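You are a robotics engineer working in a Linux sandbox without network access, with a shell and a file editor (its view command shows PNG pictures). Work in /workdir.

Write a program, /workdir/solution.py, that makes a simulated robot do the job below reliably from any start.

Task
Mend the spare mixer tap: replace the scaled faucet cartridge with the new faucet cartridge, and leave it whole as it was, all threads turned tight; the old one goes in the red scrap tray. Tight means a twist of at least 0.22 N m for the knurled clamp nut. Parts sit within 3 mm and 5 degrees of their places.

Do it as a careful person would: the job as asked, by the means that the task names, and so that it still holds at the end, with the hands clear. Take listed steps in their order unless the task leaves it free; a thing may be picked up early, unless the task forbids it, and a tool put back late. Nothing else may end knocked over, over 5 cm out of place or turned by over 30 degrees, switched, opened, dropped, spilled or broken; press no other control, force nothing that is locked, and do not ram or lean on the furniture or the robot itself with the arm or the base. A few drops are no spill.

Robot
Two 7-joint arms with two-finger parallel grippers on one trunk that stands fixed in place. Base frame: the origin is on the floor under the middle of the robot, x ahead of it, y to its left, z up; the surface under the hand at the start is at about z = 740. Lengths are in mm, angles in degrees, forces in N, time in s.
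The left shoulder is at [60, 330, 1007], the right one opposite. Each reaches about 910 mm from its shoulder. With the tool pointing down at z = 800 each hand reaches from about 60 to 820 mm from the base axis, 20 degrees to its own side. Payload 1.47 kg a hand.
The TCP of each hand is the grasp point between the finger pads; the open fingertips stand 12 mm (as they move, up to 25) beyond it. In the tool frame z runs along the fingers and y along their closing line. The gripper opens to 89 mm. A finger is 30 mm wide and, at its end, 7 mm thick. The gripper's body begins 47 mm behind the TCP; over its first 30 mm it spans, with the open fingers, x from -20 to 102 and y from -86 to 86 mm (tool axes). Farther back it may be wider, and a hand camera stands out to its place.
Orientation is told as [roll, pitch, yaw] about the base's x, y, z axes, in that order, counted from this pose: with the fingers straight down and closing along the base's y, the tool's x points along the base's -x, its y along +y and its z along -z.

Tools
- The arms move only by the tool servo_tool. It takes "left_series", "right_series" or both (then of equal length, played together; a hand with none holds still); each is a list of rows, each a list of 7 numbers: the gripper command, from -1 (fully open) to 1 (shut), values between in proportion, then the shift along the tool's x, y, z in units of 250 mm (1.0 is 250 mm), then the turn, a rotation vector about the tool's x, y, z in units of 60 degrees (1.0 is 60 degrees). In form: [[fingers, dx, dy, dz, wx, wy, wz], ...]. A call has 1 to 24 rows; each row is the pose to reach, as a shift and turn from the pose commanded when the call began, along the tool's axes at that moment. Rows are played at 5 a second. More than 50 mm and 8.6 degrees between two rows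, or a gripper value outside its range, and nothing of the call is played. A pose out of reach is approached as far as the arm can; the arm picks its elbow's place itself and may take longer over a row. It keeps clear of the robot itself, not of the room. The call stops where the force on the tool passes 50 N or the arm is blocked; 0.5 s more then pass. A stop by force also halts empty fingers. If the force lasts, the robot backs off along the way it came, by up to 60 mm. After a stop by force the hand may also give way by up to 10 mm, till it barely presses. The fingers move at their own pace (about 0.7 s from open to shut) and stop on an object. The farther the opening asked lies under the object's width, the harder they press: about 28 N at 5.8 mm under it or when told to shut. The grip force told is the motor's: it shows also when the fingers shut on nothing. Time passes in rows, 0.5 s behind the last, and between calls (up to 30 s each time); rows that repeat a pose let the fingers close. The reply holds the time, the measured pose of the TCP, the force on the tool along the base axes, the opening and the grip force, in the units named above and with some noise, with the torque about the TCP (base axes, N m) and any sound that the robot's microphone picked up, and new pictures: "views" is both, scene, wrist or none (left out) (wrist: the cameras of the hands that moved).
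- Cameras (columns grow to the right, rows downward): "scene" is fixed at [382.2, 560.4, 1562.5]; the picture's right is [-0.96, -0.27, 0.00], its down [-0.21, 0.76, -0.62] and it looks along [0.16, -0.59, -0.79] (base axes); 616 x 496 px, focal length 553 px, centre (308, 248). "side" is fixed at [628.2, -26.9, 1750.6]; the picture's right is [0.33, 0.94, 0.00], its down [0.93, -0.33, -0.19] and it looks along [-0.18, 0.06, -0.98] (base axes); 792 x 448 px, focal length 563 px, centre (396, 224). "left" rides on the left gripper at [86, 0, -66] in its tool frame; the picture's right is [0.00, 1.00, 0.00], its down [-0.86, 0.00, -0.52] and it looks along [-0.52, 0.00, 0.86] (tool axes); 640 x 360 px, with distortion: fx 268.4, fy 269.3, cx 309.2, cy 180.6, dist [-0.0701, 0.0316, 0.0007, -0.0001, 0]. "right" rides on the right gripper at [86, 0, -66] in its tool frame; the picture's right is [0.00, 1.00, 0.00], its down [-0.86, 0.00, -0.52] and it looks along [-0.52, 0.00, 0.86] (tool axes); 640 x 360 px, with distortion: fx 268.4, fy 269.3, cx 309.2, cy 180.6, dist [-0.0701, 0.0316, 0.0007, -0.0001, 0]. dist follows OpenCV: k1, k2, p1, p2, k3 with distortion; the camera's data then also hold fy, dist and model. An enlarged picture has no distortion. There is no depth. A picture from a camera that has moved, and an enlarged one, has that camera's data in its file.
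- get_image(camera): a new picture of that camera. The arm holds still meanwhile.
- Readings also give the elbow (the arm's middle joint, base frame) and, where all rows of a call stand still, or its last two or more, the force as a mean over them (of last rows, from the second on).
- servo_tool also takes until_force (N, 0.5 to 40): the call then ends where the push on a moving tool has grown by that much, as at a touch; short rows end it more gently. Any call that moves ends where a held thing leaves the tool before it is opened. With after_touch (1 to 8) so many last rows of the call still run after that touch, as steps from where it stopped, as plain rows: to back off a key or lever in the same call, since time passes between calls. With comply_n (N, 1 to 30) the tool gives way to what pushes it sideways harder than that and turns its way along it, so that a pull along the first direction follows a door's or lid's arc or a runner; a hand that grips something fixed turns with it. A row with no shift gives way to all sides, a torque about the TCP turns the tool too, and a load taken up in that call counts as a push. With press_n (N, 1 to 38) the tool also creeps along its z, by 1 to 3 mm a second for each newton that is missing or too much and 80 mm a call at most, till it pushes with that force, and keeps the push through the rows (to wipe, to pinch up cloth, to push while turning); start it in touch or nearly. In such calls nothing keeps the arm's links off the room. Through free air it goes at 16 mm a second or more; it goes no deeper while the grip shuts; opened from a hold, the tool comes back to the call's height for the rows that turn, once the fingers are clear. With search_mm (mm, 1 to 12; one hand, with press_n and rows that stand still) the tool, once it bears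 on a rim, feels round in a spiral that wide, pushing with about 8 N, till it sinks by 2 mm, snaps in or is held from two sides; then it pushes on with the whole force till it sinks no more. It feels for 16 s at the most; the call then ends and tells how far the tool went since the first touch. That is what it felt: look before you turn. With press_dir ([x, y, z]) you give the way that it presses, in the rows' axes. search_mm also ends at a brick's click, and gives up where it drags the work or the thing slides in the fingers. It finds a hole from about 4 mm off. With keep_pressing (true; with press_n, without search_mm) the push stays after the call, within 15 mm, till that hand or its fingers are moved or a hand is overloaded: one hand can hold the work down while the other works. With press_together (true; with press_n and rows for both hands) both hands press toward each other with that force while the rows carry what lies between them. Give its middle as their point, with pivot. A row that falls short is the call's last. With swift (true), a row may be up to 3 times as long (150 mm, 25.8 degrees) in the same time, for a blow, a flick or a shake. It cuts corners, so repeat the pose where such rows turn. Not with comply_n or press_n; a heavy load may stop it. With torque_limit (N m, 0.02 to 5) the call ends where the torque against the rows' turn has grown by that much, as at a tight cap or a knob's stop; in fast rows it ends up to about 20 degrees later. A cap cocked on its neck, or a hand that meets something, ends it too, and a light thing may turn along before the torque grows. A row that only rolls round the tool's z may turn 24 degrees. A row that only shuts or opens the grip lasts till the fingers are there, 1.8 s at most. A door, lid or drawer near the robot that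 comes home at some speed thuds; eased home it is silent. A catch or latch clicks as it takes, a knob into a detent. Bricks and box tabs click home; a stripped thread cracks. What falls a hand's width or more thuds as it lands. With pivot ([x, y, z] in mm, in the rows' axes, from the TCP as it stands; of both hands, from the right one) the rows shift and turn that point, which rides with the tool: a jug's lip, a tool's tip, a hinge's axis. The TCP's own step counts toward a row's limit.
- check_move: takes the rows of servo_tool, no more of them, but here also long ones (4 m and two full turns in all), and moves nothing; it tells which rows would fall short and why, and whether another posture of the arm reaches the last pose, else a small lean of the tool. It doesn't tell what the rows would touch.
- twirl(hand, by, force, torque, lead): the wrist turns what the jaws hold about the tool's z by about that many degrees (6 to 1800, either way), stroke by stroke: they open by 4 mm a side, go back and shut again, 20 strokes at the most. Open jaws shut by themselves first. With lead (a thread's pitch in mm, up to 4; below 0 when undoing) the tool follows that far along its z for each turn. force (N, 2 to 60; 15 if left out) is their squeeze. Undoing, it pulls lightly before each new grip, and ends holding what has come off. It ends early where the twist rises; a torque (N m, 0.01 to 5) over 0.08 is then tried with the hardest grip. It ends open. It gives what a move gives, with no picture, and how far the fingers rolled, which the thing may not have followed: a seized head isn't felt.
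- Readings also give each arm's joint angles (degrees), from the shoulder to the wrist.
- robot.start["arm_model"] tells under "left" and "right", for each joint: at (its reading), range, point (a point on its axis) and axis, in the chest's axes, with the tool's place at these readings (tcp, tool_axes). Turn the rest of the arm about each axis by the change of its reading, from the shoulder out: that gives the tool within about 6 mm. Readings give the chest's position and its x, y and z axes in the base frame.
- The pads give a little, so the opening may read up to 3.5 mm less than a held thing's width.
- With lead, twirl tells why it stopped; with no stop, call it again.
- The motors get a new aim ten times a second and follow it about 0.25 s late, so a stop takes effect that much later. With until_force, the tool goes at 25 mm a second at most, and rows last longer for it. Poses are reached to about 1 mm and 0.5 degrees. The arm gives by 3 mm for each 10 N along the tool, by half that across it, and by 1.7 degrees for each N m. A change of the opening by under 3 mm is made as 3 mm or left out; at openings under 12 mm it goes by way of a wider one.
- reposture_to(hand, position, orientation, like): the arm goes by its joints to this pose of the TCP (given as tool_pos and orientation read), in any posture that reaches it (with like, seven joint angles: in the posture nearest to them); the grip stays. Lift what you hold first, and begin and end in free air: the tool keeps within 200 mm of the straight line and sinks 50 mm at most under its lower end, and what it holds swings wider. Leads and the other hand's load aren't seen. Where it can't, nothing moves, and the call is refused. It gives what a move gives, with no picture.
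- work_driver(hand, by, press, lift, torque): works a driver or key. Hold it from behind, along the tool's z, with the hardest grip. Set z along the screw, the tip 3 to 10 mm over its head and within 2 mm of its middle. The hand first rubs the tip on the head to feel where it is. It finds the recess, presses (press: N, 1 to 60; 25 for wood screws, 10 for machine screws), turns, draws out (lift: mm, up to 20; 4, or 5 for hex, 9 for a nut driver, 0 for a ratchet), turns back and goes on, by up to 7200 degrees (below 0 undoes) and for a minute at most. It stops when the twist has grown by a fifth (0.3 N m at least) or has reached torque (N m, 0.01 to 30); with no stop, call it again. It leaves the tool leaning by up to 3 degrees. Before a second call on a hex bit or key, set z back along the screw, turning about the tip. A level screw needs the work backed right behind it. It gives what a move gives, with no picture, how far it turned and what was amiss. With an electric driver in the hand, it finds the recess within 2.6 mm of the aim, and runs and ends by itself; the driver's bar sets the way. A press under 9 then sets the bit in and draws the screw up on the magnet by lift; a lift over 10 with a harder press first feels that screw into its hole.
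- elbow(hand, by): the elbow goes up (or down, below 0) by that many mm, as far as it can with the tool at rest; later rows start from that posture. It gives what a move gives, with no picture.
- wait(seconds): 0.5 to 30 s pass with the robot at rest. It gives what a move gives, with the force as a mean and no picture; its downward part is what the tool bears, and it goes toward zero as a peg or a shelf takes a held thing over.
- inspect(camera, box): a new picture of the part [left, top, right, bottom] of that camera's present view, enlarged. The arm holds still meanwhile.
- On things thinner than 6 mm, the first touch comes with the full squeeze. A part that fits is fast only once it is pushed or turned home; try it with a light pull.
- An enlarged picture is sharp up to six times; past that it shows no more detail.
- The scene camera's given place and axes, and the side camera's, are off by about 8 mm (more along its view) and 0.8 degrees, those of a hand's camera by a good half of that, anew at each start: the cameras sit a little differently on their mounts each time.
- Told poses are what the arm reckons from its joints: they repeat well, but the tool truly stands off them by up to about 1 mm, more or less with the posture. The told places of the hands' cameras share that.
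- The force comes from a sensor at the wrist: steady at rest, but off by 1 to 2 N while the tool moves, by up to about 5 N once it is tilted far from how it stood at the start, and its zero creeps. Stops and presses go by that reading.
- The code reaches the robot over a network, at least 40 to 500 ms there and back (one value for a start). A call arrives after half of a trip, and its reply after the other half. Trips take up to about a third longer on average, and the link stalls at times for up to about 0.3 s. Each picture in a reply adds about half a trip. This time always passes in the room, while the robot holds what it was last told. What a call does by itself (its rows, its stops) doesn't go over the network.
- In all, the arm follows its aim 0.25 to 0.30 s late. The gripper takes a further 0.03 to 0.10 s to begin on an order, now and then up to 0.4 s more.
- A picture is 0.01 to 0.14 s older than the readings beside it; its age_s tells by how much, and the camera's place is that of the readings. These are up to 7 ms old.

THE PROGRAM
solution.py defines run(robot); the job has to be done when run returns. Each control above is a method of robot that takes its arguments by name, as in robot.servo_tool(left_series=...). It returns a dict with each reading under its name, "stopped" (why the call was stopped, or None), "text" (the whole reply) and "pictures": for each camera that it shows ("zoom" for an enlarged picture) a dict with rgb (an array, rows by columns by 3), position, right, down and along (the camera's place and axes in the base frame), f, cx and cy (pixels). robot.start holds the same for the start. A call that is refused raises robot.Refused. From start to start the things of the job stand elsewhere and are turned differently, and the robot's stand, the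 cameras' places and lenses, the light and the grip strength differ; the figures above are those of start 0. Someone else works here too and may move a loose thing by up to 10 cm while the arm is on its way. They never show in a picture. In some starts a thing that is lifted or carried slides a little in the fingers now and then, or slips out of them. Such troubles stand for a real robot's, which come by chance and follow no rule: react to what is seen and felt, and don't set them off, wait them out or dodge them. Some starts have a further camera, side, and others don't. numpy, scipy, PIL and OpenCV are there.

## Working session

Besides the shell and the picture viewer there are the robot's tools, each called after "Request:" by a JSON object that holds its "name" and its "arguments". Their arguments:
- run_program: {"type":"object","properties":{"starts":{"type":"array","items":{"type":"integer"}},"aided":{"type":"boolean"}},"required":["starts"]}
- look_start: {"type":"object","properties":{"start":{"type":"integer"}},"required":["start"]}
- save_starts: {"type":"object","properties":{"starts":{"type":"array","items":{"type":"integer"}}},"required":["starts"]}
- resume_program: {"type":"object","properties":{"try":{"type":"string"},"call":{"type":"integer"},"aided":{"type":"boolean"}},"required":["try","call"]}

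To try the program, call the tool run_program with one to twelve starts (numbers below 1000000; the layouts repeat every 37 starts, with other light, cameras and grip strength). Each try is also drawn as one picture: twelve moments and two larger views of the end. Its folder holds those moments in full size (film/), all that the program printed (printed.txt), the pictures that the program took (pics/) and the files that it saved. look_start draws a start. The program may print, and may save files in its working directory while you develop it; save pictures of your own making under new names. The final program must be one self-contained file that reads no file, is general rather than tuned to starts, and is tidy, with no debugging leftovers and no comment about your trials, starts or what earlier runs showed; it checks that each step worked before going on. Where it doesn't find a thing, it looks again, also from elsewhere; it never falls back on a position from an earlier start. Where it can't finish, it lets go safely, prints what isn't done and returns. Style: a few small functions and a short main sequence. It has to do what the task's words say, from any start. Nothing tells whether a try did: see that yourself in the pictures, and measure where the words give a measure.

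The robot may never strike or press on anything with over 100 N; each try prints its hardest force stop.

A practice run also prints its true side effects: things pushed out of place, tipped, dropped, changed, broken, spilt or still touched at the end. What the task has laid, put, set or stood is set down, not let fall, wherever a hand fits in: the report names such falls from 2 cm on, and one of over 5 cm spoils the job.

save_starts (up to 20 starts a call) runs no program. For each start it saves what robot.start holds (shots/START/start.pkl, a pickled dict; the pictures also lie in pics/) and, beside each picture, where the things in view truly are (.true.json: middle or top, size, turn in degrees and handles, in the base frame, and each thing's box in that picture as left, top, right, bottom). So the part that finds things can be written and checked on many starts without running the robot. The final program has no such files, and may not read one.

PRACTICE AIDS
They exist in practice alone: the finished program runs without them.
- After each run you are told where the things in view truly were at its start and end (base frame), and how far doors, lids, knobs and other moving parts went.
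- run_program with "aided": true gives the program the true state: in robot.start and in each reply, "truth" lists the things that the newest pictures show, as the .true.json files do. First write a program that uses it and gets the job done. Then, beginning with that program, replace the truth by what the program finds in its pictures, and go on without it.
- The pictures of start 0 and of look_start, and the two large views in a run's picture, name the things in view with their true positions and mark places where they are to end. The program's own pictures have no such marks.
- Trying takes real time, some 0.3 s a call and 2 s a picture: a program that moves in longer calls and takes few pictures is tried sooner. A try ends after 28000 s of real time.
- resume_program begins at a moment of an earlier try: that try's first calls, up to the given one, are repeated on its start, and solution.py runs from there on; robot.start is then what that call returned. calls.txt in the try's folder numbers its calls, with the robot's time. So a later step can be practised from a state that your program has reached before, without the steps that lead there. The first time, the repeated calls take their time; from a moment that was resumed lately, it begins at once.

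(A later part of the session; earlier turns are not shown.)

```bash
cd /workdir && cat final.py
```

```text
"""Mend the spare mixer tap: strip it, scrap the old cartridge, fit the new one and build the tap up again.

Things are found by fitting their coloured outlines to the hand cameras' pictures. The last millimetres are felt.
Lengths are in mm, angles in degrees, forces in N.
"""
import itertools
from collections import namedtuple

import cv2
import numpy as np
from numpy.linalg import norm
from scipy.spatial.transform import Rotation

MAT = 748.0         # height of the work mat
CLEAR = 975.0       # at this height the hand and its load pass over the tap
REACH = 690.0       # from the shoulder, at about that height
TIGHT = 0.40        # N m for the clamp nut, well over the 0.22 asked
STROKE = 300.0      # one turn of the wrist
PITCH = 1.5         # of the nut's thread
UP = np.array([0.0, 0.0, 1.0])


class Miss(Exception):
    """A try has failed, and another may work."""


class Stuck(Exception):
    """The job cannot go on."""


# ---------------------------------------------------------------------------------------------- geometry

def wrap(angle):
    return (angle + 180) % 360 - 180


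def turn(yaw, pitch=0.0, roll=0.0):
    return Rotation.from_euler('ZYX', [yaw, pitch, roll], degrees=True).as_matrix()


class Pose(namedtuple('Pose', 'at axes')):
    """A frame. A thing's z runs up its axis and its x along the spout, the handle or the key lug.
    A hand's z runs up its fingers and its x toward its camera."""

    @property
    def yaw(self):
        return np.degrees(np.arctan2(self.axes[1, 0], self.axes[0, 0]))

    def place(self, points):
        return np.asarray(points) @ self.axes.T + self.at

    def local(self, points):
        return (np.asarray(points) - self.at) @ self.axes

    def then(self, other):
        return Pose(self.place(other.at), self.axes @ other.axes)

    def seen_from(self, other):
        return Pose(other.local(self.at), other.axes.T @ self.axes)

    def moved(self, way, yaw=0.0):
        return Pose(self.at + way, turn(yaw) @ self.axes)


def level(xy, z, yaw):
    return Pose(np.array([xy[0], xy[1], z], float), turn(yaw))


def apart(a, b):
    return norm(np.subtract(a[:2], b[:2]))


def box(x, y, z):
    return np.array(list(itertools.product(x, y, z)), float)


def rings(*circles):
    """Points of circles round the z axis, each given as (radius, height)."""
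    angles = np.radians(np.arange(0, 360, 15))
    return np.array([(r * np.cos(a), r * np.sin(a), z) for r, z in circles for a in angles])


def slab(x, y, z, radius):
    """A box with rounded upright edges."""
    corners = box((x[0] + radius, x[1] - radius), (y[0] + radius, y[1] - radius), z)
    return (corners[:, None] + rings((radius, 0))[::2]).reshape(-1, 3)


def bar(*sections):
    """A bar along x through sections, each given as (x, half width, bottom, top)."""
    return np.vstack([box([x], (-w, w), (low, high)) for x, w, low, high in sections])


def cartridge(body, top):
    return [(body, rings((17.5, 0), (17.5, 36))), (top, rings((11.5, 36), (11.5, 50))), (top, box((-5, 5), (-5, 5), (50, 72)))]


def fingertip(gap):
    """How far the fingertips stand beyond the TCP."""
    return np.interp(gap, [0, 22, 35, 47, 55, 70, 89], [24.5, 25.2, 24.8, 23.3, 22.1, 18.7, 12])


def fingers(gap):
    """Points of both fingers in the hand's frame."""
    tip, across = -fingertip(gap), np.linspace(-16, 16, 4)
    layers = ((tip, 8), (tip + 12, 12), (tip + 25, 16), (25, 32), (50, 50))
    finger = np.vstack([box(across, np.linspace(gap / 2, gap / 2 + thick, 3), [z]) for z, thick in layers])
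    return [finger, finger * [1, -1, 1]]


GRIPPER_BODY = np.vstack([box(np.linspace(-20, 102, 9), np.linspace(-86, 86, 12), (47, 62)),
                          box(np.linspace(-40, 115, 11), np.linspace(-86, 86, 12), (77, 110, 145))])

# Each thing as convex pieces with their colours; later pieces cover earlier ones.
SHAPES = {
    'mat': [('mat', slab((-160, 160), (-390, 390), [0], 12))],
    'tap': [('wood', slab((-50, 99), (-94.5, 94.5), (0, 20), 8)), ('any', slab((-27, 27), (-77, 77), (20, 26), 22)),
            ('any', rings((29, 26), (29, 140), (19, 168))), ('any', box((0, 122), (-18, 18), (60, 115))),
            ('any', box((0, 88), (-14, 14), (155, 173)))],
    'tray': [('red', slab((-53, 53), (-53, 53), (4, 25), 12))],
    'lever': [('wall', rings((17.5, 0), (17.5, 19))), ('metal', bar((12, 11.5, 12, 22), (55, 10, 19, 26))),
              ('metal', bar((55, 10, 19, 26), (85, 11.5, 25, 31))), ('metal', rings((17, 20), (12, 26)))],
    'dome': [('wall', rings((27, 0), (27, 21))), ('metal', rings((26.3, 22), (24, 27), (14, 33))), ('hole', rings((13.4, 32.6)))],
    'nut': [('wall', rings((23.2, 0), (23.2, 16))), ('brass', rings((23.2, 16))), ('hole', rings((12.3, 16)))],
    'old': cartridge('khaki', 'khaki'),
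    'new': cartridge('blue', 'white'),
}
LUG = box((17, 20), (-2.5, 2.5), (20, 30))

# width: between the jaws. grip: the TCP over the part's foot. seat: its foot over the mat when on the tap.
# height: its top over its foot. tips: the opening at which the fingertips feel that top.
# proud: how far it stands over its seat until it is pressed or screwed home. turns: the ways the jaws can lie.
Part = namedtuple('Part', 'width grip seat height tips proud turns')
PARTS = {
    'lever': Part(35, 26.5, 142, 26, 0, 1, (0, 180)),
    'dome': Part(54, 24.5, 104, 33, 24, 1, range(0, 360, 15)),
    'nut': Part(47, 25, 107, 16, 34, 4.5, range(0, 360, 15)),
    'old': Part(10, 77.5, 84, 72, 0, 0, range(0, 360, 90)),
    'new': Part(10, 77.5, 84, 72, 0, 0, range(0, 360, 90)),
}
# The ways a thing can lie, as (pitch, roll); the first is the right way up.
RESTS = {'mat': [(0, 0)], 'tap': [(0, 0)], 'tray': [(0, 0)], 'lever': [(20, 0), (183, 0), (0, 90), (0, -90)],
         'dome': [(0, 0), (180, 0), (90, 0)], 'nut': [(0, 0), (180, 0), (90, 0)],
         'old': [(0, 0), (90, 0)], 'new': [(0, 0), (90, 0)]}


def points_of(name):
    return np.vstack([piece for _, piece in SHAPES[name]])


def pieces_of(name, pose):
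    return [(colour, pose.place(piece)) for colour, piece in SHAPES[name]]


def middle_of(name):
    points = points_of(name)
    return (points.min(0) + points.max(0)) / 2 * [1, 1, name in PARTS]


def resting(name, xy, floor, axes):
    """The pose of a thing that lies on a level floor with its middle over xy."""
    middle = axes @ middle_of(name)
    lowest = (points_of(name) @ axes[2]).min() * (name in PARTS)
    return Pose(np.array([xy[0] - middle[0], xy[1] - middle[1], floor - lowest]), axes)


# ------------------------------------------------------------------------------------------------ vision

# Each colour as a band of log(red / blue), counted from the mat's value. Shadows leave this ratio as it is.
BANDS = {'mat': (-0.15, 0.15), 'metal': (0.2, 0.68), 'wood': (0.45, 1.35), 'brass': (1.15, 9), 'blue': (-9, -0.25),
         'white': (0.12, 0.6), 'khaki': (0.25, 1.3), 'hole': (-9, 0.22), 'wall': (0.15, 1.2)}


class View:
    """A picture as maps that tell, from -1 to 1, how well each pixel has each colour."""

    def __init__(self, picture, shift=0.0, tint=(0.0, 0.0)):
        lens = np.array([[picture['f'], 0, picture['cx']], [0, picture['fy'], picture['cy']], [0, 0, 1]])
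        self.rgb = cv2.undistort(picture['rgb'], lens, np.array(picture['dist']))
        self.origin, self.focal = np.array(picture['position']) + shift, picture['f']
        self.matrix = lens @ np.array([picture['right'], picture['down'], picture['along']])
        logs = np.log(cv2.GaussianBlur(self.rgb.astype(np.float32), (0, 0), 0.8) + 6)
        self.warmth = logs[..., 0] - logs[..., 2] - tint[0]
        self.redness = logs[..., 0] - logs[..., 1] - tint[1]
        red = np.clip((self.redness - 0.8) / 0.1, -1, 1)
        self.maps = {colour: np.clip(np.minimum(self.warmth - low, high - self.warmth) / 0.08, -1, -red)
                     for colour, (low, high) in BANDS.items()}
        self.maps.update(red=red, any=red * np.nan, wall=np.clip(self.maps['wall'], 0, 0.5))
        self.seen = np.ones_like(red)

    def project(self, points):
        rays = (np.asarray(points) - self.origin) @ self.matrix.T
        return rays[..., :2] / np.maximum(rays[..., 2:], 5)

    def scale(self, point):
        """Pixels for each mm at a point."""
        return self.focal / norm(point - self.origin)

    def mask(self, points, margin=0, corner=(0, 0), shape=None):
        mask = np.zeros(shape or self.seen.shape, np.uint8)
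        outline = cv2.convexHull(np.round((self.project(points) - corner) * 16).astype(np.int32))
        cv2.fillConvexPoly(mask, outline, 1, shift=4)
        if margin:
            cv2.polylines(mask, [outline], True, 1, 2 * margin, shift=4)
        return mask > 0

    def hide(self, points):
        self.seen[self.mask(points, 2)] = 0

    def match(self, pieces, rim=3.0):
        """How well coloured pieces, and a rim of other colour round them, agree with the picture: from -1 to 1."""
        points = np.vstack([piece for _, piece in pieces])
        pixels, margin = self.project(points), max(2, round(rim * self.scale(points.mean(0))))
        low = np.maximum(pixels.min(0) - margin, 0).astype(int)
        high = np.minimum(pixels.max(0) + margin + 2, self.seen.shape[::-1]).astype(int)
        if (high - low).min() < 4:
            return -1.0
        window = np.s_[low[1]:high[1], low[0]:high[0]]
        agreement = np.full(self.seen[window].shape, np.nan, np.float32)
        for sign, grown in ((-1, margin), (1, 0)):
            for colour, piece in pieces:
                np.copyto(agreement, sign * self.maps[colour][window], where=self.mask(piece, grown, low, agreement.shape))
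        in_picture = min(1, 2 * np.prod(high - low) / np.prod(np.ptp(pixels, axis=0) + 2 * margin))
        return float(np.nansum(agreement * self.seen[window]) / max(1, np.isfinite(agreement).sum()) * in_picture)


def climb(score, steps, start=(0, 0, 0)):
    """Pattern search for the highest score. Gives the place and the score."""
    best, top = np.array(start, float), score(start)
    ways = [sign * way for way in np.diag(steps) if way.any() for sign in (1, -1)]
    for size in 0.5 ** np.arange(6):
        gained = True
        while gained:
            gained = False
            for way in ways:
                value = score(best + size * way)
                if value > top:
                    best, top, gained = best + size * way, value, True
    return best, top


def best_of(fits):
    return max(fits, key=lambda fit: fit[1], default=(None, -1))


def is_round(name, axes):
    return name in ('nut', 'dome') and abs(axes[2, 2]) > 0.9


def refine(view, name, pose, step=2.0):
    """Slide and turn a pose till it fits the picture best. Gives the pose and its score."""
    arm = pose.axes @ middle_of(name)

    def tried(change):
        return pose.moved([change[0], change[1], 0] + arm - turn(change[2]) @ arm, change[2])
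    steps = [step, step, 0 if is_round(name, pose.axes) else min(8, 4 * step)]
    change, score = climb(lambda change: view.match(pieces_of(name, tried(change))), steps)
    return tried(change), score


def search(view, name, floor):
    """Try a thing, however it can lie, wherever the picture shows its colour. Gives the best pose and its score."""
    step = {'mat': 80, 'tap': 30, 'tray': 25}.get(name, 12)
    colour = next(colour for colour, _ in SHAPES[name] if colour != 'wall')
    shown = view.maps[colour] * view.seen > 0
    places = []
    for xy in box(np.arange(300, 850, step), np.arange(-600, 500, step), [0])[:, :2]:
        middle = np.array([*xy, floor(xy) + middle_of(name)[2]])
        (u, v), r = view.project(middle).astype(int), int(1.4 * step * view.scale(middle)) + 1
        if shown[max(v - r, 0):max(v + r, 0), max(u - r, 0):max(u + r, 0)].sum() > r * r:
            places.append(xy)
    fits = []
    for rest in RESTS[name]:
        yaws = [0] if is_round(name, turn(0, *rest)) else range(0, 360, 20)
        poses = [resting(name, xy, floor(xy), axes) for axes in [turn(yaw, *rest) for yaw in yaws] for xy in places]
        poses.sort(key=lambda pose: -view.match(pieces_of(name, pose), step / 3))
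        fits += [refine(view, name, pose, step / 3) for pose in poses[:3]]
    return best_of(fits)


def mat_tint(view):
    """The colour of the mat, which is the coolest large surface on the table."""
    pixels = view.project(box(range(330, 820, 10), range(-600, 450, 10), [MAT])).astype(int)
    u, v = pixels[((pixels > 0) & (pixels < view.seen.shape[::-1])).all(1)].T
    mat = abs(view.warmth[v, u] - np.percentile(view.warmth[v, u], 20)) < 0.1
    return np.median(view.warmth[v, u][mat]), np.median(view.redness[v, u][mat])


def camera_shift(view, pose):
    """How far a hand's camera sits from its told place, from where the wide open fingertips show."""
    light = view.rgb.max(2).astype(np.float32)
    black, bright = np.percentile(light[-len(light) // 5:], 15), np.percentile(light, 60)
    view.maps['dark'] = np.clip(1 - 2.5 * (light - black) / (bright - black), -1, 1)
    tips = [[('any', box((-19, 19), (side * 41, side * 56), (2, 10))), ('dark', box((-15, 15), (side * 44.45, side * 51.45), (-12, 2)))]
            for side in (1, -1)]

    def score(shift):
        return sum(view.match([(colour, pose.place(piece - shift)) for colour, piece in tip], 2.5) for tip in tips)
    starts = sorted(box(*[range(-15, 16, 5)] * 3), key=score)[-8:]
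    return best_of(climb(score, [2, 2, 2], start) for start in starts)[0]
```

```bash
cd /workdir && cat v2.py
```

```text
import json, time
import numpy as np
from scipy.spatial.transform import Rotation as Rot

DOWN = np.diag([-1.0, 1.0, -1.0])
MAT = 748.0
TRUE = {}
LOG = []
SHORT = {'spare faucet lever': 'lever', 'faucet dome': 'dome', 'knurled clamp nut': 'nut', 'scaled faucet cartridge': 'old',
         'new faucet cartridge': 'new', 'spare mixer tap': 'tap', 'scrap': 'tray'}

def axes(yaw, pitch=0.0):
    return Rot.from_euler('yz', [pitch, yaw], degrees=True).as_matrix() @ DOWN

def note(r):
    for t in r.get('truth') or []:
        n = SHORT.get(t['name'])
        if n:
            TRUE[n] = (t.get('centre') or t['top'], t['yaw'], t.get('tilt', 0))

class Hand:
    def __init__(s, robot, side):
        s.robot, s.side = robot, side
        s.sign = 1 if side == 'left' else -1
        s.shoulder = np.array([60., 330. * s.sign])
        s.grip = -1.0; s.yaw = 0.0; s.pitch = 0.0; s.held = None; s.last = {}
        s.read(robot.start)
        s.aim, s.R = s.pos.copy(), s.Rm.copy(); s.h0 = (s.pos.copy(), s.Rm.copy())
    def read(s, r):
        s.r = r
        g = lambda k: r[s.side + '_' + k]
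        s.pos = np.array(g('tool_pos'), float); s.ori = g('orientation')
        s.Rm = Rot.from_euler('xyz', s.ori, degrees=True).as_matrix() @ DOWN
        s.force = np.array(g('force')); s.moment = np.array(g('moment')); s.gap = g('finger_gap'); s.gf = g('gripper_force')
        s.j7 = g('joint angles')[6]
        note(r)
    def show(s, tag):
        ex = [l[:150] for l in s.r['text'].split('\n') if not l.startswith(('left_', 'right_', 'chest', 'time')) and 'joints allow' not in l]
        h = ''
        if s.held and s.held in TRUE:
            c, y, t = TRUE[s.held]
            h = f" | {s.held} {np.round(s.Rm.T @ (np.array(c) - s.pos), 1)} yaw {(y - s.ori[2] + 180) % 360 - 180:.0f} tilt {t}"
        for n, v in TRUE.items():
            if n != s.held and n in SEEN and (np.abs(np.array(v[0]) - SEEN[n][0]).max() > 2 or abs(v[2] - SEEN[n][2]) > 3 or abs(v[1] - SEEN[n][1]) > 3):
                h += f' MOVED {n} {SEEN[n]} -> {v}'
            if n == s.held or n not in SEEN or 'MOVED ' + n in h: SEEN[n] = v
        print(f"[{s.r['time']:.1f}] {tag} {s.side[0]} {s.pos} {s.ori} F{s.force} M{s.moment} gap {s.gap} gf {s.gf} j7 {s.j7}{h}", *ex)
    def play(s, rows, tag='', **kw):
        r = s.robot.servo_tool(**{s.side + '_series': [[float(v) for v in row] for row in rows]}, **kw)
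        s.read(r)
        if r['stopped'] or 'press_n' in kw or 'comply_n' in kw:
            s.aim = s.pos.copy()
            if 'press_n' in kw: s.aim[2] -= 0.5 * max(0, s.force[2])
            if np.abs(rows[-1][4:]).max() > 0.02 or 'comply_n' in kw:
                s.R = s.Rm.copy()
                s.yaw += (s.ori[2] - s.yaw + 180) % 360 - 180
        else:
            s.aim = s.aim + s.R @ np.array(rows[-1][1:4]) * 250
            s.R = s.R @ Rot.from_rotvec(np.array(rows[-1][4:]) * 60, degrees=True).as_matrix()
        s.show(tag)
        return r['stopped']
    def go(s, *points, yaw=None, pitch=None, gap=None, step=40., hold=0, tag='go', **kw):
        if gap is not None: s.grip = 1 - 2 * gap / 89
        yaw = s.yaw if yaw is None else yaw
        pitch = s.pitch if pitch is None else pitch
        if np.linalg.norm(s.force[:2]) < 1.5 and abs(s.force[2] + 0.5) < 2.0:
            if np.linalg.norm(s.pos - s.aim) > 1.0: s.aim = s.pos.copy()
            if Rot.from_matrix(s.R.T @ s.Rm).magnitude() > 0.006:
                s.R = s.Rm.copy(); s.yaw += (s.ori[2] - s.yaw + 180) % 360 - 180; s.pitch = s.ori[1]
        pts = [s.aim] + [np.array(p, float) for p in points]
        way = []
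        for a, b in zip(pts, pts[1:]):
            n = max(1, int(np.ceil(np.linalg.norm(b - a) / step)))
            way += [a + (b - a) * k / n for k in range(1, n + 1)]
        way = way or [s.aim]
        n = int(np.ceil(np.hypot(yaw - s.yaw, pitch - s.pitch) / 7.5))
        if n > len(way):
            way = [s.aim] + way
            t = np.linspace(0, len(way) - 1, n + 1)[1:]
            way = list(np.stack([np.interp(t, np.arange(len(way)), np.array(way)[:, i]) for i in range(3)], 1))
        n = len(way)
        poses = [(p, s.yaw + (yaw - s.yaw) * (k + 1) / n, s.pitch + (pitch - s.pitch) * (k + 1) / n) for k, p in enumerate(way)]
        poses += [poses[-1]] * hold
        for i in range(0, len(poses), 21):
            part = poses[i:i + 21]
            rows = [[s.grip, *(s.R.T @ (p - s.aim) / 250), *Rot.from_matrix(s.R.T @ axes(y, t)).as_rotvec(degrees=True) / 60] for p, y, t in part]
            s.yaw, s.pitch = part[-1][1:]
            if s.play(rows, tag, **kw): return True
        if np.linalg.norm(s.force) < 2.0 and points and np.linalg.norm(pts[-1] - pts[0]) > 30:
            s.aim += 0.4 * (s.pos - s.aim)
            s.R = s.R @ Rot.from_rotvec(0.4 * Rot.from_matrix(s.R.T @ s.Rm).as_rotvec()).as_matrix()
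        return False
    def shift(s, d, step=40., hold=0, tag='shift', **kw):
        d = s.R.T @ np.array(d, float); n = max(1, int(np.ceil(np.linalg.norm(d) / step)))
        rows = [[s.grip, *(d * k / n / 250), 0, 0, 0] for k in range(1, n + 1)]
        return s.play(rows + rows[-1:] * hold, tag, **kw)
    def press(s, force, rows=6, tag='press', **kw):
        s.play([[s.grip, 0, 0, 0, 0, 0, 0]] * rows, tag, press_n=force, **kw)
    def to_z(s, z, **kw):
        return s.go([*s.aim[:2], z], **kw)
    def jaws(s, gap):
        s.grip = 1 - 2 * gap / 89
        s.play([[s.grip, 0, 0, 0, 0, 0, 0]], 'jaws')
    def roll(s, yaw, rise=0., per=23.5, gap=None, tag='roll', hold=0, **kw):
        if gap is not None: s.grip = 1 - 2 * gap / 89
        by = s.yaw - yaw
        n = max(1, int(np.ceil(abs(by) / per)))
        rows = [[s.grip, 0, 0, -rise * k / n / 250, 0, 0, by * k / n / 60] for k in range(1, n + 1)]
        rows += [rows[-1]] * hold
        y0, j0 = s.yaw, s.j7
        s.yaw = yaw
        st = s.play(rows, tag, **kw)
        guess = y0 + s.sign * (s.j7 - j0) * 1.07
        if st: s.yaw = guess + (s.ori[2] - guess + 180) % 360 - 180
        return st
    def reach(s, xy, z):
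        return 76 + np.sqrt(649 ** 2 - (z - 760) ** 2) - np.linalg.norm(np.array(xy[:2]) - s.shoulder)
    def pic(s, tag, X=None, size=None, cam=None):
        cam = cam or s.side
        if X is None:
            r = s.robot.get_image(camera=cam); p = r['pictures'][cam]
        else:
            p = s.robot.start['pictures'][cam]
            if cam == s.side:
                X = s.h0[0] + s.h0[1] @ s.Rm.T @ (np.array(X) - s.pos)
            d = np.array(X) - p['position']; z = d @ p['along']
            u, v, h = p['cx'] + p['f'] * (d @ p['right']) / z, p['cy'] + p['f'] * (d @ p['down']) / z, size / 2 * p['f'] / z
            H, W = p['rgb'].shape[:2]
            box = [int(max(0, u - h)), int(max(0, v - h)), int(min(W, u + h)), int(min(H, v + h))]
            if box[2] - box[0] < 10 or box[3] - box[1] < 10: return
            r = s.robot.inspect(camera=cam, box=box); p = r['pictures']['zoom']
        note(r)
        name = f'p{len(LOG):03d}_{tag}.png'
        from PIL import Image
        Image.fromarray(p['rgb']).save(name)
        LOG.append(dict(name=name, tag=tag, side=s.side, cam=cam, pos=s.pos.tolist(), ori=list(s.ori), gap=s.gap, truth=dict(TRUE), time=s.r['time'],
                        data={k: (v.tolist() if isinstance(v, np.ndarray) else v) for k, v in p.items() if k != 'rgb'}))
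        json.dump(LOG, open('log.json', 'w'))
    def park(s):
        s.go([*s.aim[:2], max(s.aim[2], 930)], [280, s.sign * 400, 1020], yaw=0, pitch=0, gap=89, tag='park')
    def inhand(s, tag):
        s.pic(tag)
        s.pic(tag + '_z', s.pos + s.Rm @ [0, 0, 25], 110)
SEEN = {}

def where(name):
    c, yaw, tilt = TRUE[name]
    c = np.array(c, float)
    if name == 'lever':
        k = np.radians(tilt)
        c[:2] += np.array([-np.sin(np.radians(yaw)), np.cos(np.radians(yaw))]) * (33.6 * np.cos(k) - 0.5 * np.sin(k))
        c[2] += 33.6 * np.sin(k)
    return c, yaw, tilt


class Lost(Exception): pass

def check(h, width):
    if h.gap < width - 4:
        print('LOST', h.held, TRUE.get(h.held)); h.held = None
        raise Lost()

def centre_on(h):
    y = h.Rm[:, 1]
    for _ in range(2):
        f = h.force @ y; d = (h.pos - h.aim) @ y
        if abs(f) < 2.5 and abs(d) < 1.0: break
        h.shift(y * (d + 0.05 * f), hold=1, tag='centre')

WIDTH = dict(lever=35, dome=54, nut=47, old=10, new=10)
ABOVE = dict(lever=10, dome=8, nut=16.5, old=41, new=41)

def set_down(h, spot, z, pitch=0., gap=70):
    name = h.held
    p = h.aim.copy(); d = np.array(spot) - p[:2]; L = np.linalg.norm(d)
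    check(h, WIDTH[name])
    h.go([*(p[:2] + d * min(1, 90 / L)), p[2]], [*spot, max(z + 50, p[2] - 80)], [*spot, z + 12], yaw=0, pitch=pitch, tag='carry')
    check(h, WIDTH[name])
    h.to_z(z - 8, step=4, until_force=3, tag='touch')
    h.jaws(gap)
    h.held = None

def top(h, xy):
    return min(935, max(z for z in range(850, 1000, 5) if h.reach(xy, z) > 8 or z == 850))

def fetch(h, name):
    for attempt in range(4):
        c, yaw, tilt = where(name)
        h.go([*h.aim[:2], max(h.aim[2], top(h, h.aim))], [*c[:2], top(h, c)], [*c[:2], c[2] + ABOVE[name] + 70], yaw=0, pitch=0, gap=89, tag='tofetch')
        h.pic(name + '_mat'); c, yaw, tilt = where(name); h.pic(name + '_mat_z', TRUE[name][0], 150 if name == 'lever' else 110)
        if name in ('new', 'old') or attempt or (tilt > 5 and name != 'lever'):
            h.go([c[0], c[1] + h.sign * 40, c[2] + 120], yaw=90 * h.sign); h.pic(name + '_mat'); h.pic(name + '_mat_z', TRUE[name][0], 150 if name == 'lever' else 110)
        c, yaw, tilt = where(name)
        if tilt > (25 if name == 'lever' else 5): print('CANNOT', name, TRUE[name]); raise SystemExit
        y, t = 0, 0
        if name == 'lever': y, t = yaw + 90, -tilt
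        if name in ('new', 'old'): y = h.sign * ((h.sign * yaw + 10) % 90 - 10)
        up = -axes(y, t)[:, 2]
        h.go(c + up * (ABOVE[name] + 45), yaw=y, pitch=t, gap=min(89, WIDTH[name] + 34), tag='near')
        h.pic(name + '_near')
        h.go(c + up * ABOVE[name], step=12, tag='down')
        h.pic(name + '_at')
        if np.linalg.norm(where(name)[0] - c) > 3: print('MOVED AWAY'); continue
        h.jaws(0); h.held = name
        h.inhand(name + '_held')
        return

def over(h, name, yaw, z):
    c = where('dome' if False else 'tap')[0][:2] + [35, 0]
    d = (h.aim[:2] - c) / (np.linalg.norm(h.aim[:2] - c) + 1e-6)
    h.go([*h.aim[:2], h.aim[2] + 60], [*(c + d * 80), z], [*c, z], yaw=yaw, pitch=0, tag='carry')
    check(h, WIDTH[name])
    h.inhand(name + '_over')
    p, _, _ = where(name)
    c = where('tap')[0][:2] + [35, 0]
    off = p[:2] - h.pos[:2] if name != 'new' else np.zeros(2)
    return c - off * (np.linalg.norm(off) > 1.5)

def again(step):
    for k in range(3):
        try: return step(k)
        except Lost: pass
    raise SystemExit

def main(robot):
    t0 = time.time()
    note(robot.start)
    L, R = Hand(robot, 'left'), Hand(robot, 'right')
    c = np.array(TRUE['dome'][0][:2], float)
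    TRUE.setdefault('tap', ([c[0] - 35, c[1], 807], -90, 0))
    w, o = (R, L) if R.reach(c, 950) > 15 or R.reach(c, 950) > L.reach(c, 950) else (L, R)
    S = w.sign
    axis = lambda: where('tap')[0][:2] + [35, 0]
    print('worker', w.side, w.reach(c, 950), TRUE)
    o.park()
    back = (w.shoulder - c) / np.linalg.norm(w.shoulder - c)
    for d, z, yaw in ((90, 1010, 0), (20, 960, 90), (20, 960, 180), (5, 948, 0)):
        w.go([*(c + back * d), z], tag='view')
        if yaw * S != w.yaw: w.roll(yaw * S)
        w.pic('cal'); w.pic('cal_z', [*c, 920], 60)
    new = where('new')[0][:2]
    cands = [c + d for d in ([-127, 125], [-165, -120], [-170, 225], [-165, -220], [-30, 170], [-165, -320], [-50, -170], [-50, -290])]
    cands = [p for p in cands if np.linalg.norm(p - new) > 115 and w.reach(p, 900) > 20]
    lever_spot, spots = cands[0], cands[1:]
    print('spots', lever_spot, spots)
    def lever_off(k):
        if k: fetch(w, 'lever'); w.shift([0, 0, 40])
        else:
            w.go([*axis(), 945], [*axis(), 915.5], gap=60, step=15); w.jaws(0); w.held = 'lever'
            centre_on(w); w.inhand('lever_on')
            w.shift([0, 0, 28], step=4, tag='pop'); w.inhand('lever_up')
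        set_down(w, lever_spot, MAT + 30, -20, 60)
        w.to_z(w.aim[2] + 70, pitch=0, gap=89)
    again(lever_off)
    def dome_off(k):
        if k: fetch(w, 'dome'); w.shift([0, 0, 40])
        else:
            w.go([*w.aim[:2], 935], [*axis(), 935], gap=89); w.pic('dome_on'); w.pic('dome_on_z', [*c, 880], 90)
            w.go([*axis(), 876], step=20); w.jaws(0); w.held = 'dome'
            centre_on(w); w.inhand('dome_on')
            w.shift([0, 0, 8], step=4, tag='pop'); w.to_z(938, step=13); w.inhand('dome_up')
        set_down(w, spots[0], MAT + 24, 0, 80)
    again(dome_off)
    lo, hi = (-300, 0) if S < 0 else (0, 300)
    def nut_off(k):
        if k: fetch(w, 'nut'); w.shift([0, 0, 40])
        else:
            w.go([*w.aim[:2], 930], [*axis(), 930], gap=89); w.pic('nut_on'); w.pic('nut_on_z', [*c, 875], 90)
            w.to_z(879.7, step=20, gap=60)
            for k in range(7):
                if w.yaw != lo: w.roll(lo)
                w.jaws(0); w.held = 'nut'
                w.roll(hi, rise=1.25, tag='undo')
                if k >= 3:
                    z = w.pos[2]
                    w.shift([0, 0, 4], hold=2, tag='pull')
                    if w.force[2] > -2.5 and w.pos[2] > z + 2: break
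                    w.shift([0, 0, -4], tag='relax')
                w.jaws(60)
            w.to_z(938, step=12)
            if S > 0: w.roll(0)
            w.inhand('nut_up')
        set_down(w, spots[1], MAT + 25, 0, 70)
    again(nut_off)
    tray = where('tray')[0][:2]
    relay = ([p for p in spots[2:] if o.reach(p, 900) > 10] or [c + [-60, 170]])[0]
    def old_off(k):
        if k: fetch(w, 'old'); w.shift([0, 0, 40])
        else:
            w.go([*w.aim[:2], 935], [*axis(), 935], gap=89); w.pic('old_on'); w.pic('old_on_z', [*c, 880], 90)
            w.go([*axis(), 909], step=12, gap=35); w.jaws(0); w.held = 'old'; centre_on(w); w.inhand('old_on')
            w.shift([0, 0, 40], step=6, tag='pop'); w.inhand('old_up')
        if w.reach(tray, 880) > 10: set_down(w, tray, 752 + 77, 0, 35); w.to_z(900); return True
        set_down(w, relay, MAT + 77, 0, 35); w.to_z(900)
    def hand_over(name, to, z):
        def step(k):
            fetch(o, name); o.shift([0, 0, 40]); set_down(o, to, z + 77, 0, 35); o.to_z(890, gap=89); o.pic('placed')
        w.park(); again(step); o.park()
    if not again(old_off): hand_over('old', tray, 752)
    if w.reach(where('new')[0], 900) < 10: hand_over('new', relay, MAT)
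    def new_in(k):
        fetch(w, 'new')
        turn = S * ((S * (w.yaw - TRUE['new'][1] - 90) + 20) % 360 - 20)
        turn = round(turn / 90) * 90
        p = over(w, 'new', w.yaw, 952)
        w.roll(turn); w.go([*p, 947], hold=1); check(w, 10); w.inhand('new_over')
        if w.to_z(905, step=4, until_force=5, tag='insert') and w.pos[2] > 911: w.press(8, 3, 'search', search_mm=3)
        w.jaws(35); w.held = None; w.to_z(938, gap=89)
        w.pic('new_in'); w.pic('new_in_z', [*c, 880], 90); w.roll(0)
    again(new_in)
    print('wall', time.time() - t0)
    def nut_in(k):
        fetch(w, 'nut')
        p = over(w, 'nut', 0, 938)
        if S > 0: w.roll(hi)
        w.go([*p, 912], step=10)
        if w.to_z(878, step=4, until_force=4, tag='seat') and w.pos[2] > 887: w.press(6, 3, 'search', search_mm=3)
        check(w, 47)
    again(nut_in)
    tight = False
    for k in range(8):
        if k < 3:
            w.roll(lo, tag='screw', **(dict(press_n=4) if k == 0 else dict(rise=-1.25)))
        else:
            while w.yaw > lo + 5 and not tight:
                by = min(w.yaw - lo, 150)
                if w.roll(w.yaw - by, rise=-by / 240, per=6.5, tag='screw', torque_limit=0.15): tight = w.moment[2] > 0.1
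        if tight: break
        z = w.pos[2]; w.jaws(60); w.roll(hi); w.go([*axis(), z + 0.3]); w.jaws(0)
    for k in range(16):
        w.roll(w.yaw - 2, hold=3, tag='tighten'); print('   nut', TRUE['nut'], 'tap', TRUE['tap'])
        if w.moment[2] > 0.42: break
    w.jaws(70); w.held = None; w.to_z(935, gap=89); w.pic('nut_in'); w.pic('nut_in_z', [*c, 875], 90); w.roll(0)
    def snap(name, z_top, gap):
        for f in (12, 18, 24, 30):
            w.press(f, 7)
            if 'heard' in w.r['text']: break
        w.shift([0, 0, 0.5 * w.force[2]]); w.jaws(WIDTH[name] + 25); w.held = None
        w.to_z(z_top + 36); print('   ', TRUE[name]); w.go([*axis(), z_top + 33], gap=gap, hold=3)
        w.to_z(z_top + 18, step=3, until_force=4, tag='feel')
        w.press(30, 14); w.shift([0, 0, 20]); print('   ', TRUE[name])
        w.to_z(950, gap=89); w.pic(name + '_in'); w.pic(name + '_in_z', [*c, z_top], 90)
    def dome_in(k):
        fetch(w, 'dome')
        p = over(w, 'dome', 0, 938)
        w.go([*p, 910], step=10)
        if w.to_z(872, step=4, until_force=4, tag='seat') and w.pos[2] > 884: w.press(6, 3, 'search', search_mm=3)
        check(w, 54); snap('dome', 884, 28)
    again(dome_in)
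    def lever_in(k):
        fetch(w, 'lever')
        p = over(w, 'lever', TRUE['tap'][1] + 90, 944)
        w.go([*p, 936])
        if w.to_z(911, step=3, until_force=4, tag='seat') and w.pos[2] > 922: w.press(6, 3, 'search', search_mm=3)
        check(w, 35); snap('lever', 921, 3)
    again(lever_in)
    print('wall', time.time() - t0, TRUE)

def run(robot):
    try: main(robot)
    except SystemExit: print('gave up')
    print('.' * 3000)
```

```bash
cd /workdir && ls dev runs runs/008_* | head -120; cat dev/u.py; cat dev/data.py; cat mock.py
```

```text
dev:
cal.pkl
cal2.pkl
data.py
fing.py
fing2.py
t1.py
t2.py
t3.py
t4.py
t5.py
t6.py
u.py
u1.py
u2.py
u3.py
u4.py
u5.py
u6.py
u7.py
vis.py

runs:
002_start0
003_start0
004_start0
005_start0
006_start0
007_start13
007_start3
007_start5
007_start6
008_start1
008_start10
008_start11
008_start12
008_start14
008_start18
008_start2
008_start4
008_start6
008_start7
008_start8
008_start9

runs/008_start1:
calls.txt
film
film.png
log.json
p000_cal.png
p001_cal_z.png
p002_cal.png
p003_cal_z.png
p004_cal.png
p005_cal_z.png
p006_cal.png
p007_cal_z.png
p008_lever_on.png
p009_lever_on_z.png
p010_lever_up.png
p011_lever_up_z.png
p012_dome_on.png
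p013_dome_on_z.png
p014_dome_on.png
p015_dome_on_z.png
p016_dome_up.png
p017_dome_up_z.png
p018_nut_on.png
p019_nut_on_z.png
p020_nut_up.png
p021_nut_up_z.png
p022_old_on.png
p023_old_on_z.png
p024_old_on.png
p025_old_on_z.png
p026_old_up.png
p027_old_up_z.png
p028_new_mat.png
p029_new_mat.png
p030_new_mat_z.png
p031_new_near.png
p032_new_at.png
p033_new_held.png
p034_new_held_z.png
p035_new_over.png
p036_new_over_z.png
p037_new_over.png
p038_new_over_z.png
p039_new_in.png
p040_new_in_z.png
p041_nut_mat.png
p042_nut_mat_z.png
p043_nut_near.png
p044_nut_at.png
p045_nut_held.png
p046_nut_held_z.png
p047_nut_over.png
p048_nut_over_z.png
p049_nut_in.png
p050_nut_in_z.png
p051_dome_mat.png
p052_dome_mat_z.png
p053_dome_near.png
p054_dome_at.png
p055_dome_held.png
p056_dome_held_z.png
p057_dome_over.png
p058_dome_over_z.png
p059_dome_in.png
p060_dome_in_z.png
p061_lever_mat.png
p062_lever_mat_z.png
p063_lever_near.png
p064_lever_at.png
p065_lever_held.png
p066_lever_held_z.png
p067_lever_mat.png
p068_lever_mat_z.png
pics
import sys; sys.path.insert(0,'/workdir')
from final import *
from data import *
import time
FL=np.diag([1.,-1,-1])
def hpose(pr): return Pose(pr[0],pr[1]@FL)
H=dict(lever=31,dome=33,nut=16,old=72,new=72)
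def true_pose(name,t):
    c,yaw,tilt=t; c=np.array(c,float)
    if name=='tap': return level(c[:2]+35*np.array([-np.sin(np.radians(yaw)),np.cos(np.radians(yaw))]),MAT,yaw-90)
    if name=='tray': return level(c,MAT,yaw)
    if name=='lever':
        A=turn(yaw-90,tilt); return Pose(c-A@[33.7,0,15.5],A)
    A=turn(yaw+90,tilt); return Pose(c-A@[0,0,H[name]/2],A)
def overlay(v,pieces,size=320,warm=False,draw=True):
    pts=v.project(np.vstack([p for _,p in pieces])); c=(pts.min(0)+pts.max(0))/2; h=np.ptp(pts,axis=0).max()*.62; k=size/2/h
    A=np.array([[k,0,size/2-k*c[0]],[0,k,size/2-k*c[1]]])
    src=cv2.applyColorMap(np.clip((v.warmth+.6)/2.4*255,0,255).astype(np.uint8),cv2.COLORMAP_TURBO)[...,::-1] if warm else (255*(v.rgb/255.)**.6).astype(np.uint8)
    im=cv2.warpAffine(np.ascontiguousarray(src),A,(size,size),flags=cv2.INTER_LINEAR)
    for _,p in pieces*draw:
        cv2.polylines(im,[cv2.convexHull(np.round((v.project(p)*k+A[:,2])*16).astype(np.int32))],True,(255,0,255),1,cv2.LINE_AA,4)
    return im
def sheet(tiles,cols,out='/workdir/tmp/m.png'):
    tiles=tiles+[tiles[0]*0]*(-len(tiles)%cols)
    Image.fromarray(np.vstack([np.hstack(tiles[i:i+cols]) for i in range(0,len(tiles),cols)])).save(out)
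OFF={1:(-1.3,.2),10:(-1,.6),11:(-1,-1.1),12:(-.7,-.3),14:(0,.3),18:(2.1,-.2),2:(.4,-.5),4:(1.8,.2),6:(-1.8,.1),7:(1.1,1.1),8:(-.2,-.8),9:(-1,-.7)}
import json, glob, pickle, os, numpy as np
from PIL import Image
from scipy.spatial.transform import Rotation as Rot
DOWN=np.diag([-1.,1,-1])
def runs(pat='00[78]'): return sorted(glob.glob(f'/workdir/runs/{pat}_start*'))
def startno(r): return int(r.split('start')[-1])
def log(r): return json.load(open(r+'/log.json'))
def pic(r,e):
    p={k:(np.array(v) if isinstance(v,list) else v) for k,v in e['data'].items()}
    p['rgb']=np.array(Image.open(r+'/'+e['name']).convert('RGB')); return p
def tool(e): return np.array(e['pos']), Rot.from_euler('xyz',e['ori'],degrees=True).as_matrix()@DOWN
def shot(n): return pickle.load(open(f'/workdir/shots/{n}/start.pkl','rb'))
def stool(s,side): return np.array(s[side+'_tool_pos']), Rot.from_euler('xyz',s[side+'_orientation'],degrees=True).as_matrix()@DOWN
def struth(n):
    T={}
    for c in ('scene','left','right'):
        for t in json.load(open(f'/workdir/shots/{n}/pics/000_{c}.true.json'))['things']: T[t['name']]=t
    return T
"""Kinematic stand-in to catch coding errors before a slow run."""
import pickle, json, numpy as np, sys, os
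from scipy.spatial.transform import Rotation as Rot
DOWN=np.diag([-1.,1,-1])
class Mock:
    class Refused(Exception): pass
    def __init__(s,n):
        s.start=pickle.load(open(f'/workdir/shots/{n}/start.pkl','rb'))
        T={}
        for c in ('scene','left','right'):
            for t in json.load(open(f'/workdir/shots/{n}/pics/000_{c}.true.json'))['things']: T[t['name']]=t
        d=T['faucet dome']
        T['a']=dict(d,name='knurled clamp nut'); T['b']=dict(d,name='scaled faucet cartridge')
        s.start['truth']=list(T.values()); s.state=dict(s.start); s.t=0
        s.R={k:Rot.from_euler('xyz',s.start[k+'_orientation'],degrees=True).as_matrix()@DOWN for k in('left','right')}
    def servo_tool(s,left_series=None,right_series=None,**kw):
        for k,rows in(('left',left_series),('right',right_series)):
            if rows is None: continue
            assert 1<=len(rows)<=24,len(rows)
            a=np.array([[0]*7]+rows); d=np.diff(a,axis=0)
            assert np.linalg.norm(d[:,1:4],axis=1).max()*250<=50,d
            assert np.linalg.norm(d[:,4:],axis=1).max()*60<=(24 if np.abs(d[:,4:6]).max()==0 else 8.6),np.linalg.norm(d[:,4:],axis=1)*60
            assert np.abs(a[:,0]).max()<=1
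            s.state[k+'_tool_pos']=list(np.round(np.array(s.state[k+'_tool_pos'])+s.R[k]@a[-1,1:4]*250,1))
            s.R[k]=s.R[k]@Rot.from_rotvec(a[-1,4:]*60,degrees=True).as_matrix()
            s.state[k+'_orientation']=[float(v) for v in np.round(Rot.from_matrix(s.R[k]@DOWN).as_euler('xyz',degrees=True),1)]
            s.t+=len(rows)*.2+.7
        s.state['time']=s.t; s.state['text']=''
        return dict(s.state)
    def get_image(s,camera): return dict(s.state)
    def inspect(s,camera,box): return dict(s.state,pictures={'zoom':s.start['pictures'][camera]})
if __name__=='__main__':
    import importlib.util
    sp=importlib.util.spec_from_file_location('m',sys.argv[1]); m=importlib.util.module_from_spec(sp); sp.loader.exec_module(m)
    os.makedirs('/tmp/mock',exist_ok=True); os.chdir('/tmp/mock')
    m.run(Mock(int(sys.argv[2])))
```

```bash
cd /workdir && cat dev/u3.py dev/u4.py dev/u6.py dev/u7.py; cat pl.py montage.py; nproc; free -g
```

```text
from u import *
C=pickle.load(open('cal2.pkl','rb'))
def mkview(pic,P,key,gap):
    v=View(pic,P.axes@C[key][0],C[key][1])
    for f in fingers(gap): v.hide(P.place(f))
    return v
if __name__=='__main__':
  rows={k:[] for k in('mat','tap','tray','new')}; tiles=[]
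  for n in range(20):
    s=shot(n); T=struth(n); d=np.array(T['faucet dome']['centre'][:2]); c=T['new faucet cartridge']
    tr={'mat':level(d-[60,0],MAT,0),'tap':level(d,MAT,180),'tray':level(d+[10,290],MAT,0),'new':level(c['centre'],MAT,c['yaw']+90)}
    for side in('left','right'):
        P=hpose(stool(s,side)); v=mkview(s['pictures'][side],P,(n,side),88.9); line=f'{n} {side[0]} '
        for name in rows:
            t=time.time()
            if name=='new':
                v.seen*=v.mask(mat.place(points_of('mat')))
            p,sc=search(v,name,lambda xy:MAT)
            if name=='mat': mat=p
            if p is None: line+=f'{name} none; '; continue
            e=p.at-tr[name].at; per={'mat':180,'tap':360}.get(name,90); dy=(p.yaw-tr[name].yaw+per/2)%per-per/2
            line+=f'{name} {e[0]:5.1f},{e[1]:5.1f} {dy:4.0f} {"" if p.axes[2,2]>.9 else "LYING"} s{sc:.2f} {time.time()-t:.0f}s; '
        print(line)
from u3 import *
import final
def ev(r,e):
    P=hpose(tool(e)); return mkview(pic(r,e),P,(startno(r),e['side']),e['gap']),P
DATA=[]
for r in runs('008'):
    for e in log(r):
        if e['tag'] in('cal','dome_on','nut_on','old_on','nut_over','dome_over','lever_over','new_over','nut_in','dome_in','lever_in') and 'tap' in e['truth'] and abs(e['ori'][2])<5 and e['pos'][2]>925:
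            v,P=ev(r,e); t=true_pose('tap',e['truth']['tap'])
            if e['tag'].endswith('over'):
                n=e['tag'][:-5]
                for c,p in pieces_of(n,P.then(Pose(np.array([0,0,-PARTS[n].grip]),np.eye(3)))): v.hide(p)
            DATA.append((r,e,v,t))
def test(show=False):
    rows={}
    for r,e,v,t in DATA:
        p,s=refine(v,'tap',t.moved([3,-3,0],2)); rows.setdefault(e['tag'],[]).append([*(p.at-t.at)[:2]-OFF[startno(r)],wrap(p.yaw-t.yaw),s])
    for k,A in rows.items():
        A=np.array(A)
        if show: print(k,len(A),'mean',A.mean(0).round(2),'sd',A.std(0).round(2),'max',abs(A).max(0).round(1),'minscore',A[:,3].min().round(2))
    A=np.vstack(list(rows.values())); print('ALL',A.mean(0).round(2),A.std(0).round(2))
if __name__=='__main__':
    test(True)
    tiles=[]
    for r,e,v,t in DATA[::13][:6]:
        t=t.moved([*OFF[startno(r)],0]); tiles+=[overlay(v,pieces_of('tap',t)[:4],400),overlay(v,pieces_of('tap',t)[:4],400,True)]
    sheet(tiles,4)
from u3 import *
def ev(r,e):
    P=hpose(tool(e)); v=mkview(pic(r,e),P,(startno(r),e['side']),e['gap'])
    t=true_pose('tap',e['truth']['tap']); v.seen*=v.mask(t.place(box((-100,220),(-390,390),[0])))
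    for c,q in pieces_of('tap',t)[1:4]: v.hide(q)
    return v,P
PD={}
for r in runs('008'):
    for e in log(r):
        name,_,suf=e['tag'].partition('_')
        if name in PARTS and suf in('mat','near','at'):
            t=true_pose(name,e['truth'][name]); v,P=ev(r,e)
            if t.axes[2,2]<.9 or t.at[2]>760 or apart(t.at,P.at)>60: continue
            if name=='lever' and startno(r)==18 and e['time']>375: continue
            v.rgb=v.rgb; PD.setdefault((name,suf),[]).append((r,e,v,P,t.moved([*OFF[startno(r)],0])))
def test(name):
    for suf in('mat','near','at'):
        rows=[]
        for r,e,v,P,t in PD[name,suf]:
            p,s=refine(v,name,t.moved([2,-2,0],3*(not is_round(name,t.axes)))); d=(p.at-t.at)@turn(P.yaw); rows.append([*d[:2],wrap(p.yaw-t.yaw),s])
        A=np.array(rows); print(' ',name,suf,len(A),'mean',A.mean(0).round(2),'sd',A.std(0).round(2),'max',np.abs(A).max(0).round(1),'minscore',A[:,3].min().round(2))
if __name__=='__main__':
    for name in PARTS: test(name)
    tiles=[]
    for name in('lever','dome','nut'):
        for r,e,v,P,t in PD[name,'mat'][1:9:4]+PD[name,'near'][2:3]:
            tiles+=[overlay(v,pieces_of(name,t),260),overlay(v,pieces_of(name,t),260,True)]
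    sheet(tiles,6)
from u6 import *
def lever(q):
    a,b,c,L,r=np.array([11.5,10,11.5,85,17.5])+q
    SHAPES['lever']=[('wall', rings((r, 0), (r, 19))), ('metal', bar((12, a, 12, 22), (55, b, 19, 26))),('metal', bar((55, b, 19, 26), (L, c, 25, 31))), ('metal', rings((r-.5, 20), (12, 26)))]
def dome(q):
    a,z,b,c,h=np.array([26.3,22,24,14,13.4])+q
    SHAPES['dome']=[('wall', rings((27, 0), (27, z-1))), ('metal', rings((a, z), (b, 27), (c, 33))), ('hole', rings((h, 32.6)))]
def nut(q):
    a,z,h,hz,w=np.array([23.2,16,12.3,16,23.2])+q
    SHAPES['nut']=[('wall', rings((w, 0), (w, 16))), ('brass', rings((a, z),(a,16))), ('hole', rings((h, hz)))]
for name,f in(('lever',lever),('dome',dome),('nut',nut)):
    D=[d for suf in('mat','near','at') for d in PD[name,suf]]
    q=np.zeros(5)
    for it in range(3):
        f(q); fits=[(v,refine(v,name,t)[0]) for r,e,v,P,t in D]
        def sc(q): f(q); return np.mean([v.match(pieces_of(name,p)) for v,p in fits])
        q,s=climb(sc,[1]*5,q); print(name,q.round(1),round(s,3))
    f(q); test(name)
import sys,re
f,a,b=sys.argv[1],float(sys.argv[2]),float(sys.argv[3]); pat=sys.argv[4] if len(sys.argv)>4 else ''
for l in open(f'runs/{f}/printed.txt'):
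    m=re.match(r'\[([\d.]+)\]',l)
    if m and a<=float(m[1])<=b and re.search(pat,l):
        l=re.sub(r'stopped in row (\d+) \(\w+ hand\): the force on the tool changed.*',r'TOUCH r\1',l)
        l=re.sub(r'\[ +','[',re.sub(r' +',' ',l)).replace(', ',' '); l=re.sub(r' j7 \S+','',l); l=re.sub(r' gf \S+','',l)
        print(l.rstrip()[:290])
import sys
from PIL import Image, ImageDraw
def montage(files, out, cols=3, w=None, label=True):
    ims=[Image.open(f).convert('RGB') for f in files]
    if w: ims=[i.resize((w,int(i.height*w/i.width)),Image.LANCZOS) for i in ims]
    W=max(i.width for i in ims); H=max(i.height for i in ims)
    rows=(len(ims)+cols-1)//cols
    M=Image.new('RGB',(W*cols,H*rows))
    d=ImageDraw.Draw(M)
    for k,i in enumerate(ims):
        M.paste(i,((k%cols)*W,(k//cols)*H))
        if label: d.text(((k%cols)*W+3,(k//cols)*H+3),files[k][-40:],fill=(255,255,0))
    M.save(out)
if __name__=='__main__':
    out=sys.argv[1]; cols=int(sys.argv[2]); w=int(sys.argv[3])
    montage(sys.argv[4:],out,cols,w or None)
2
               total        used        free      shared  buff/cache   available
Mem:               3           0           3           0           0           3
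Swap:              0           0           0
```

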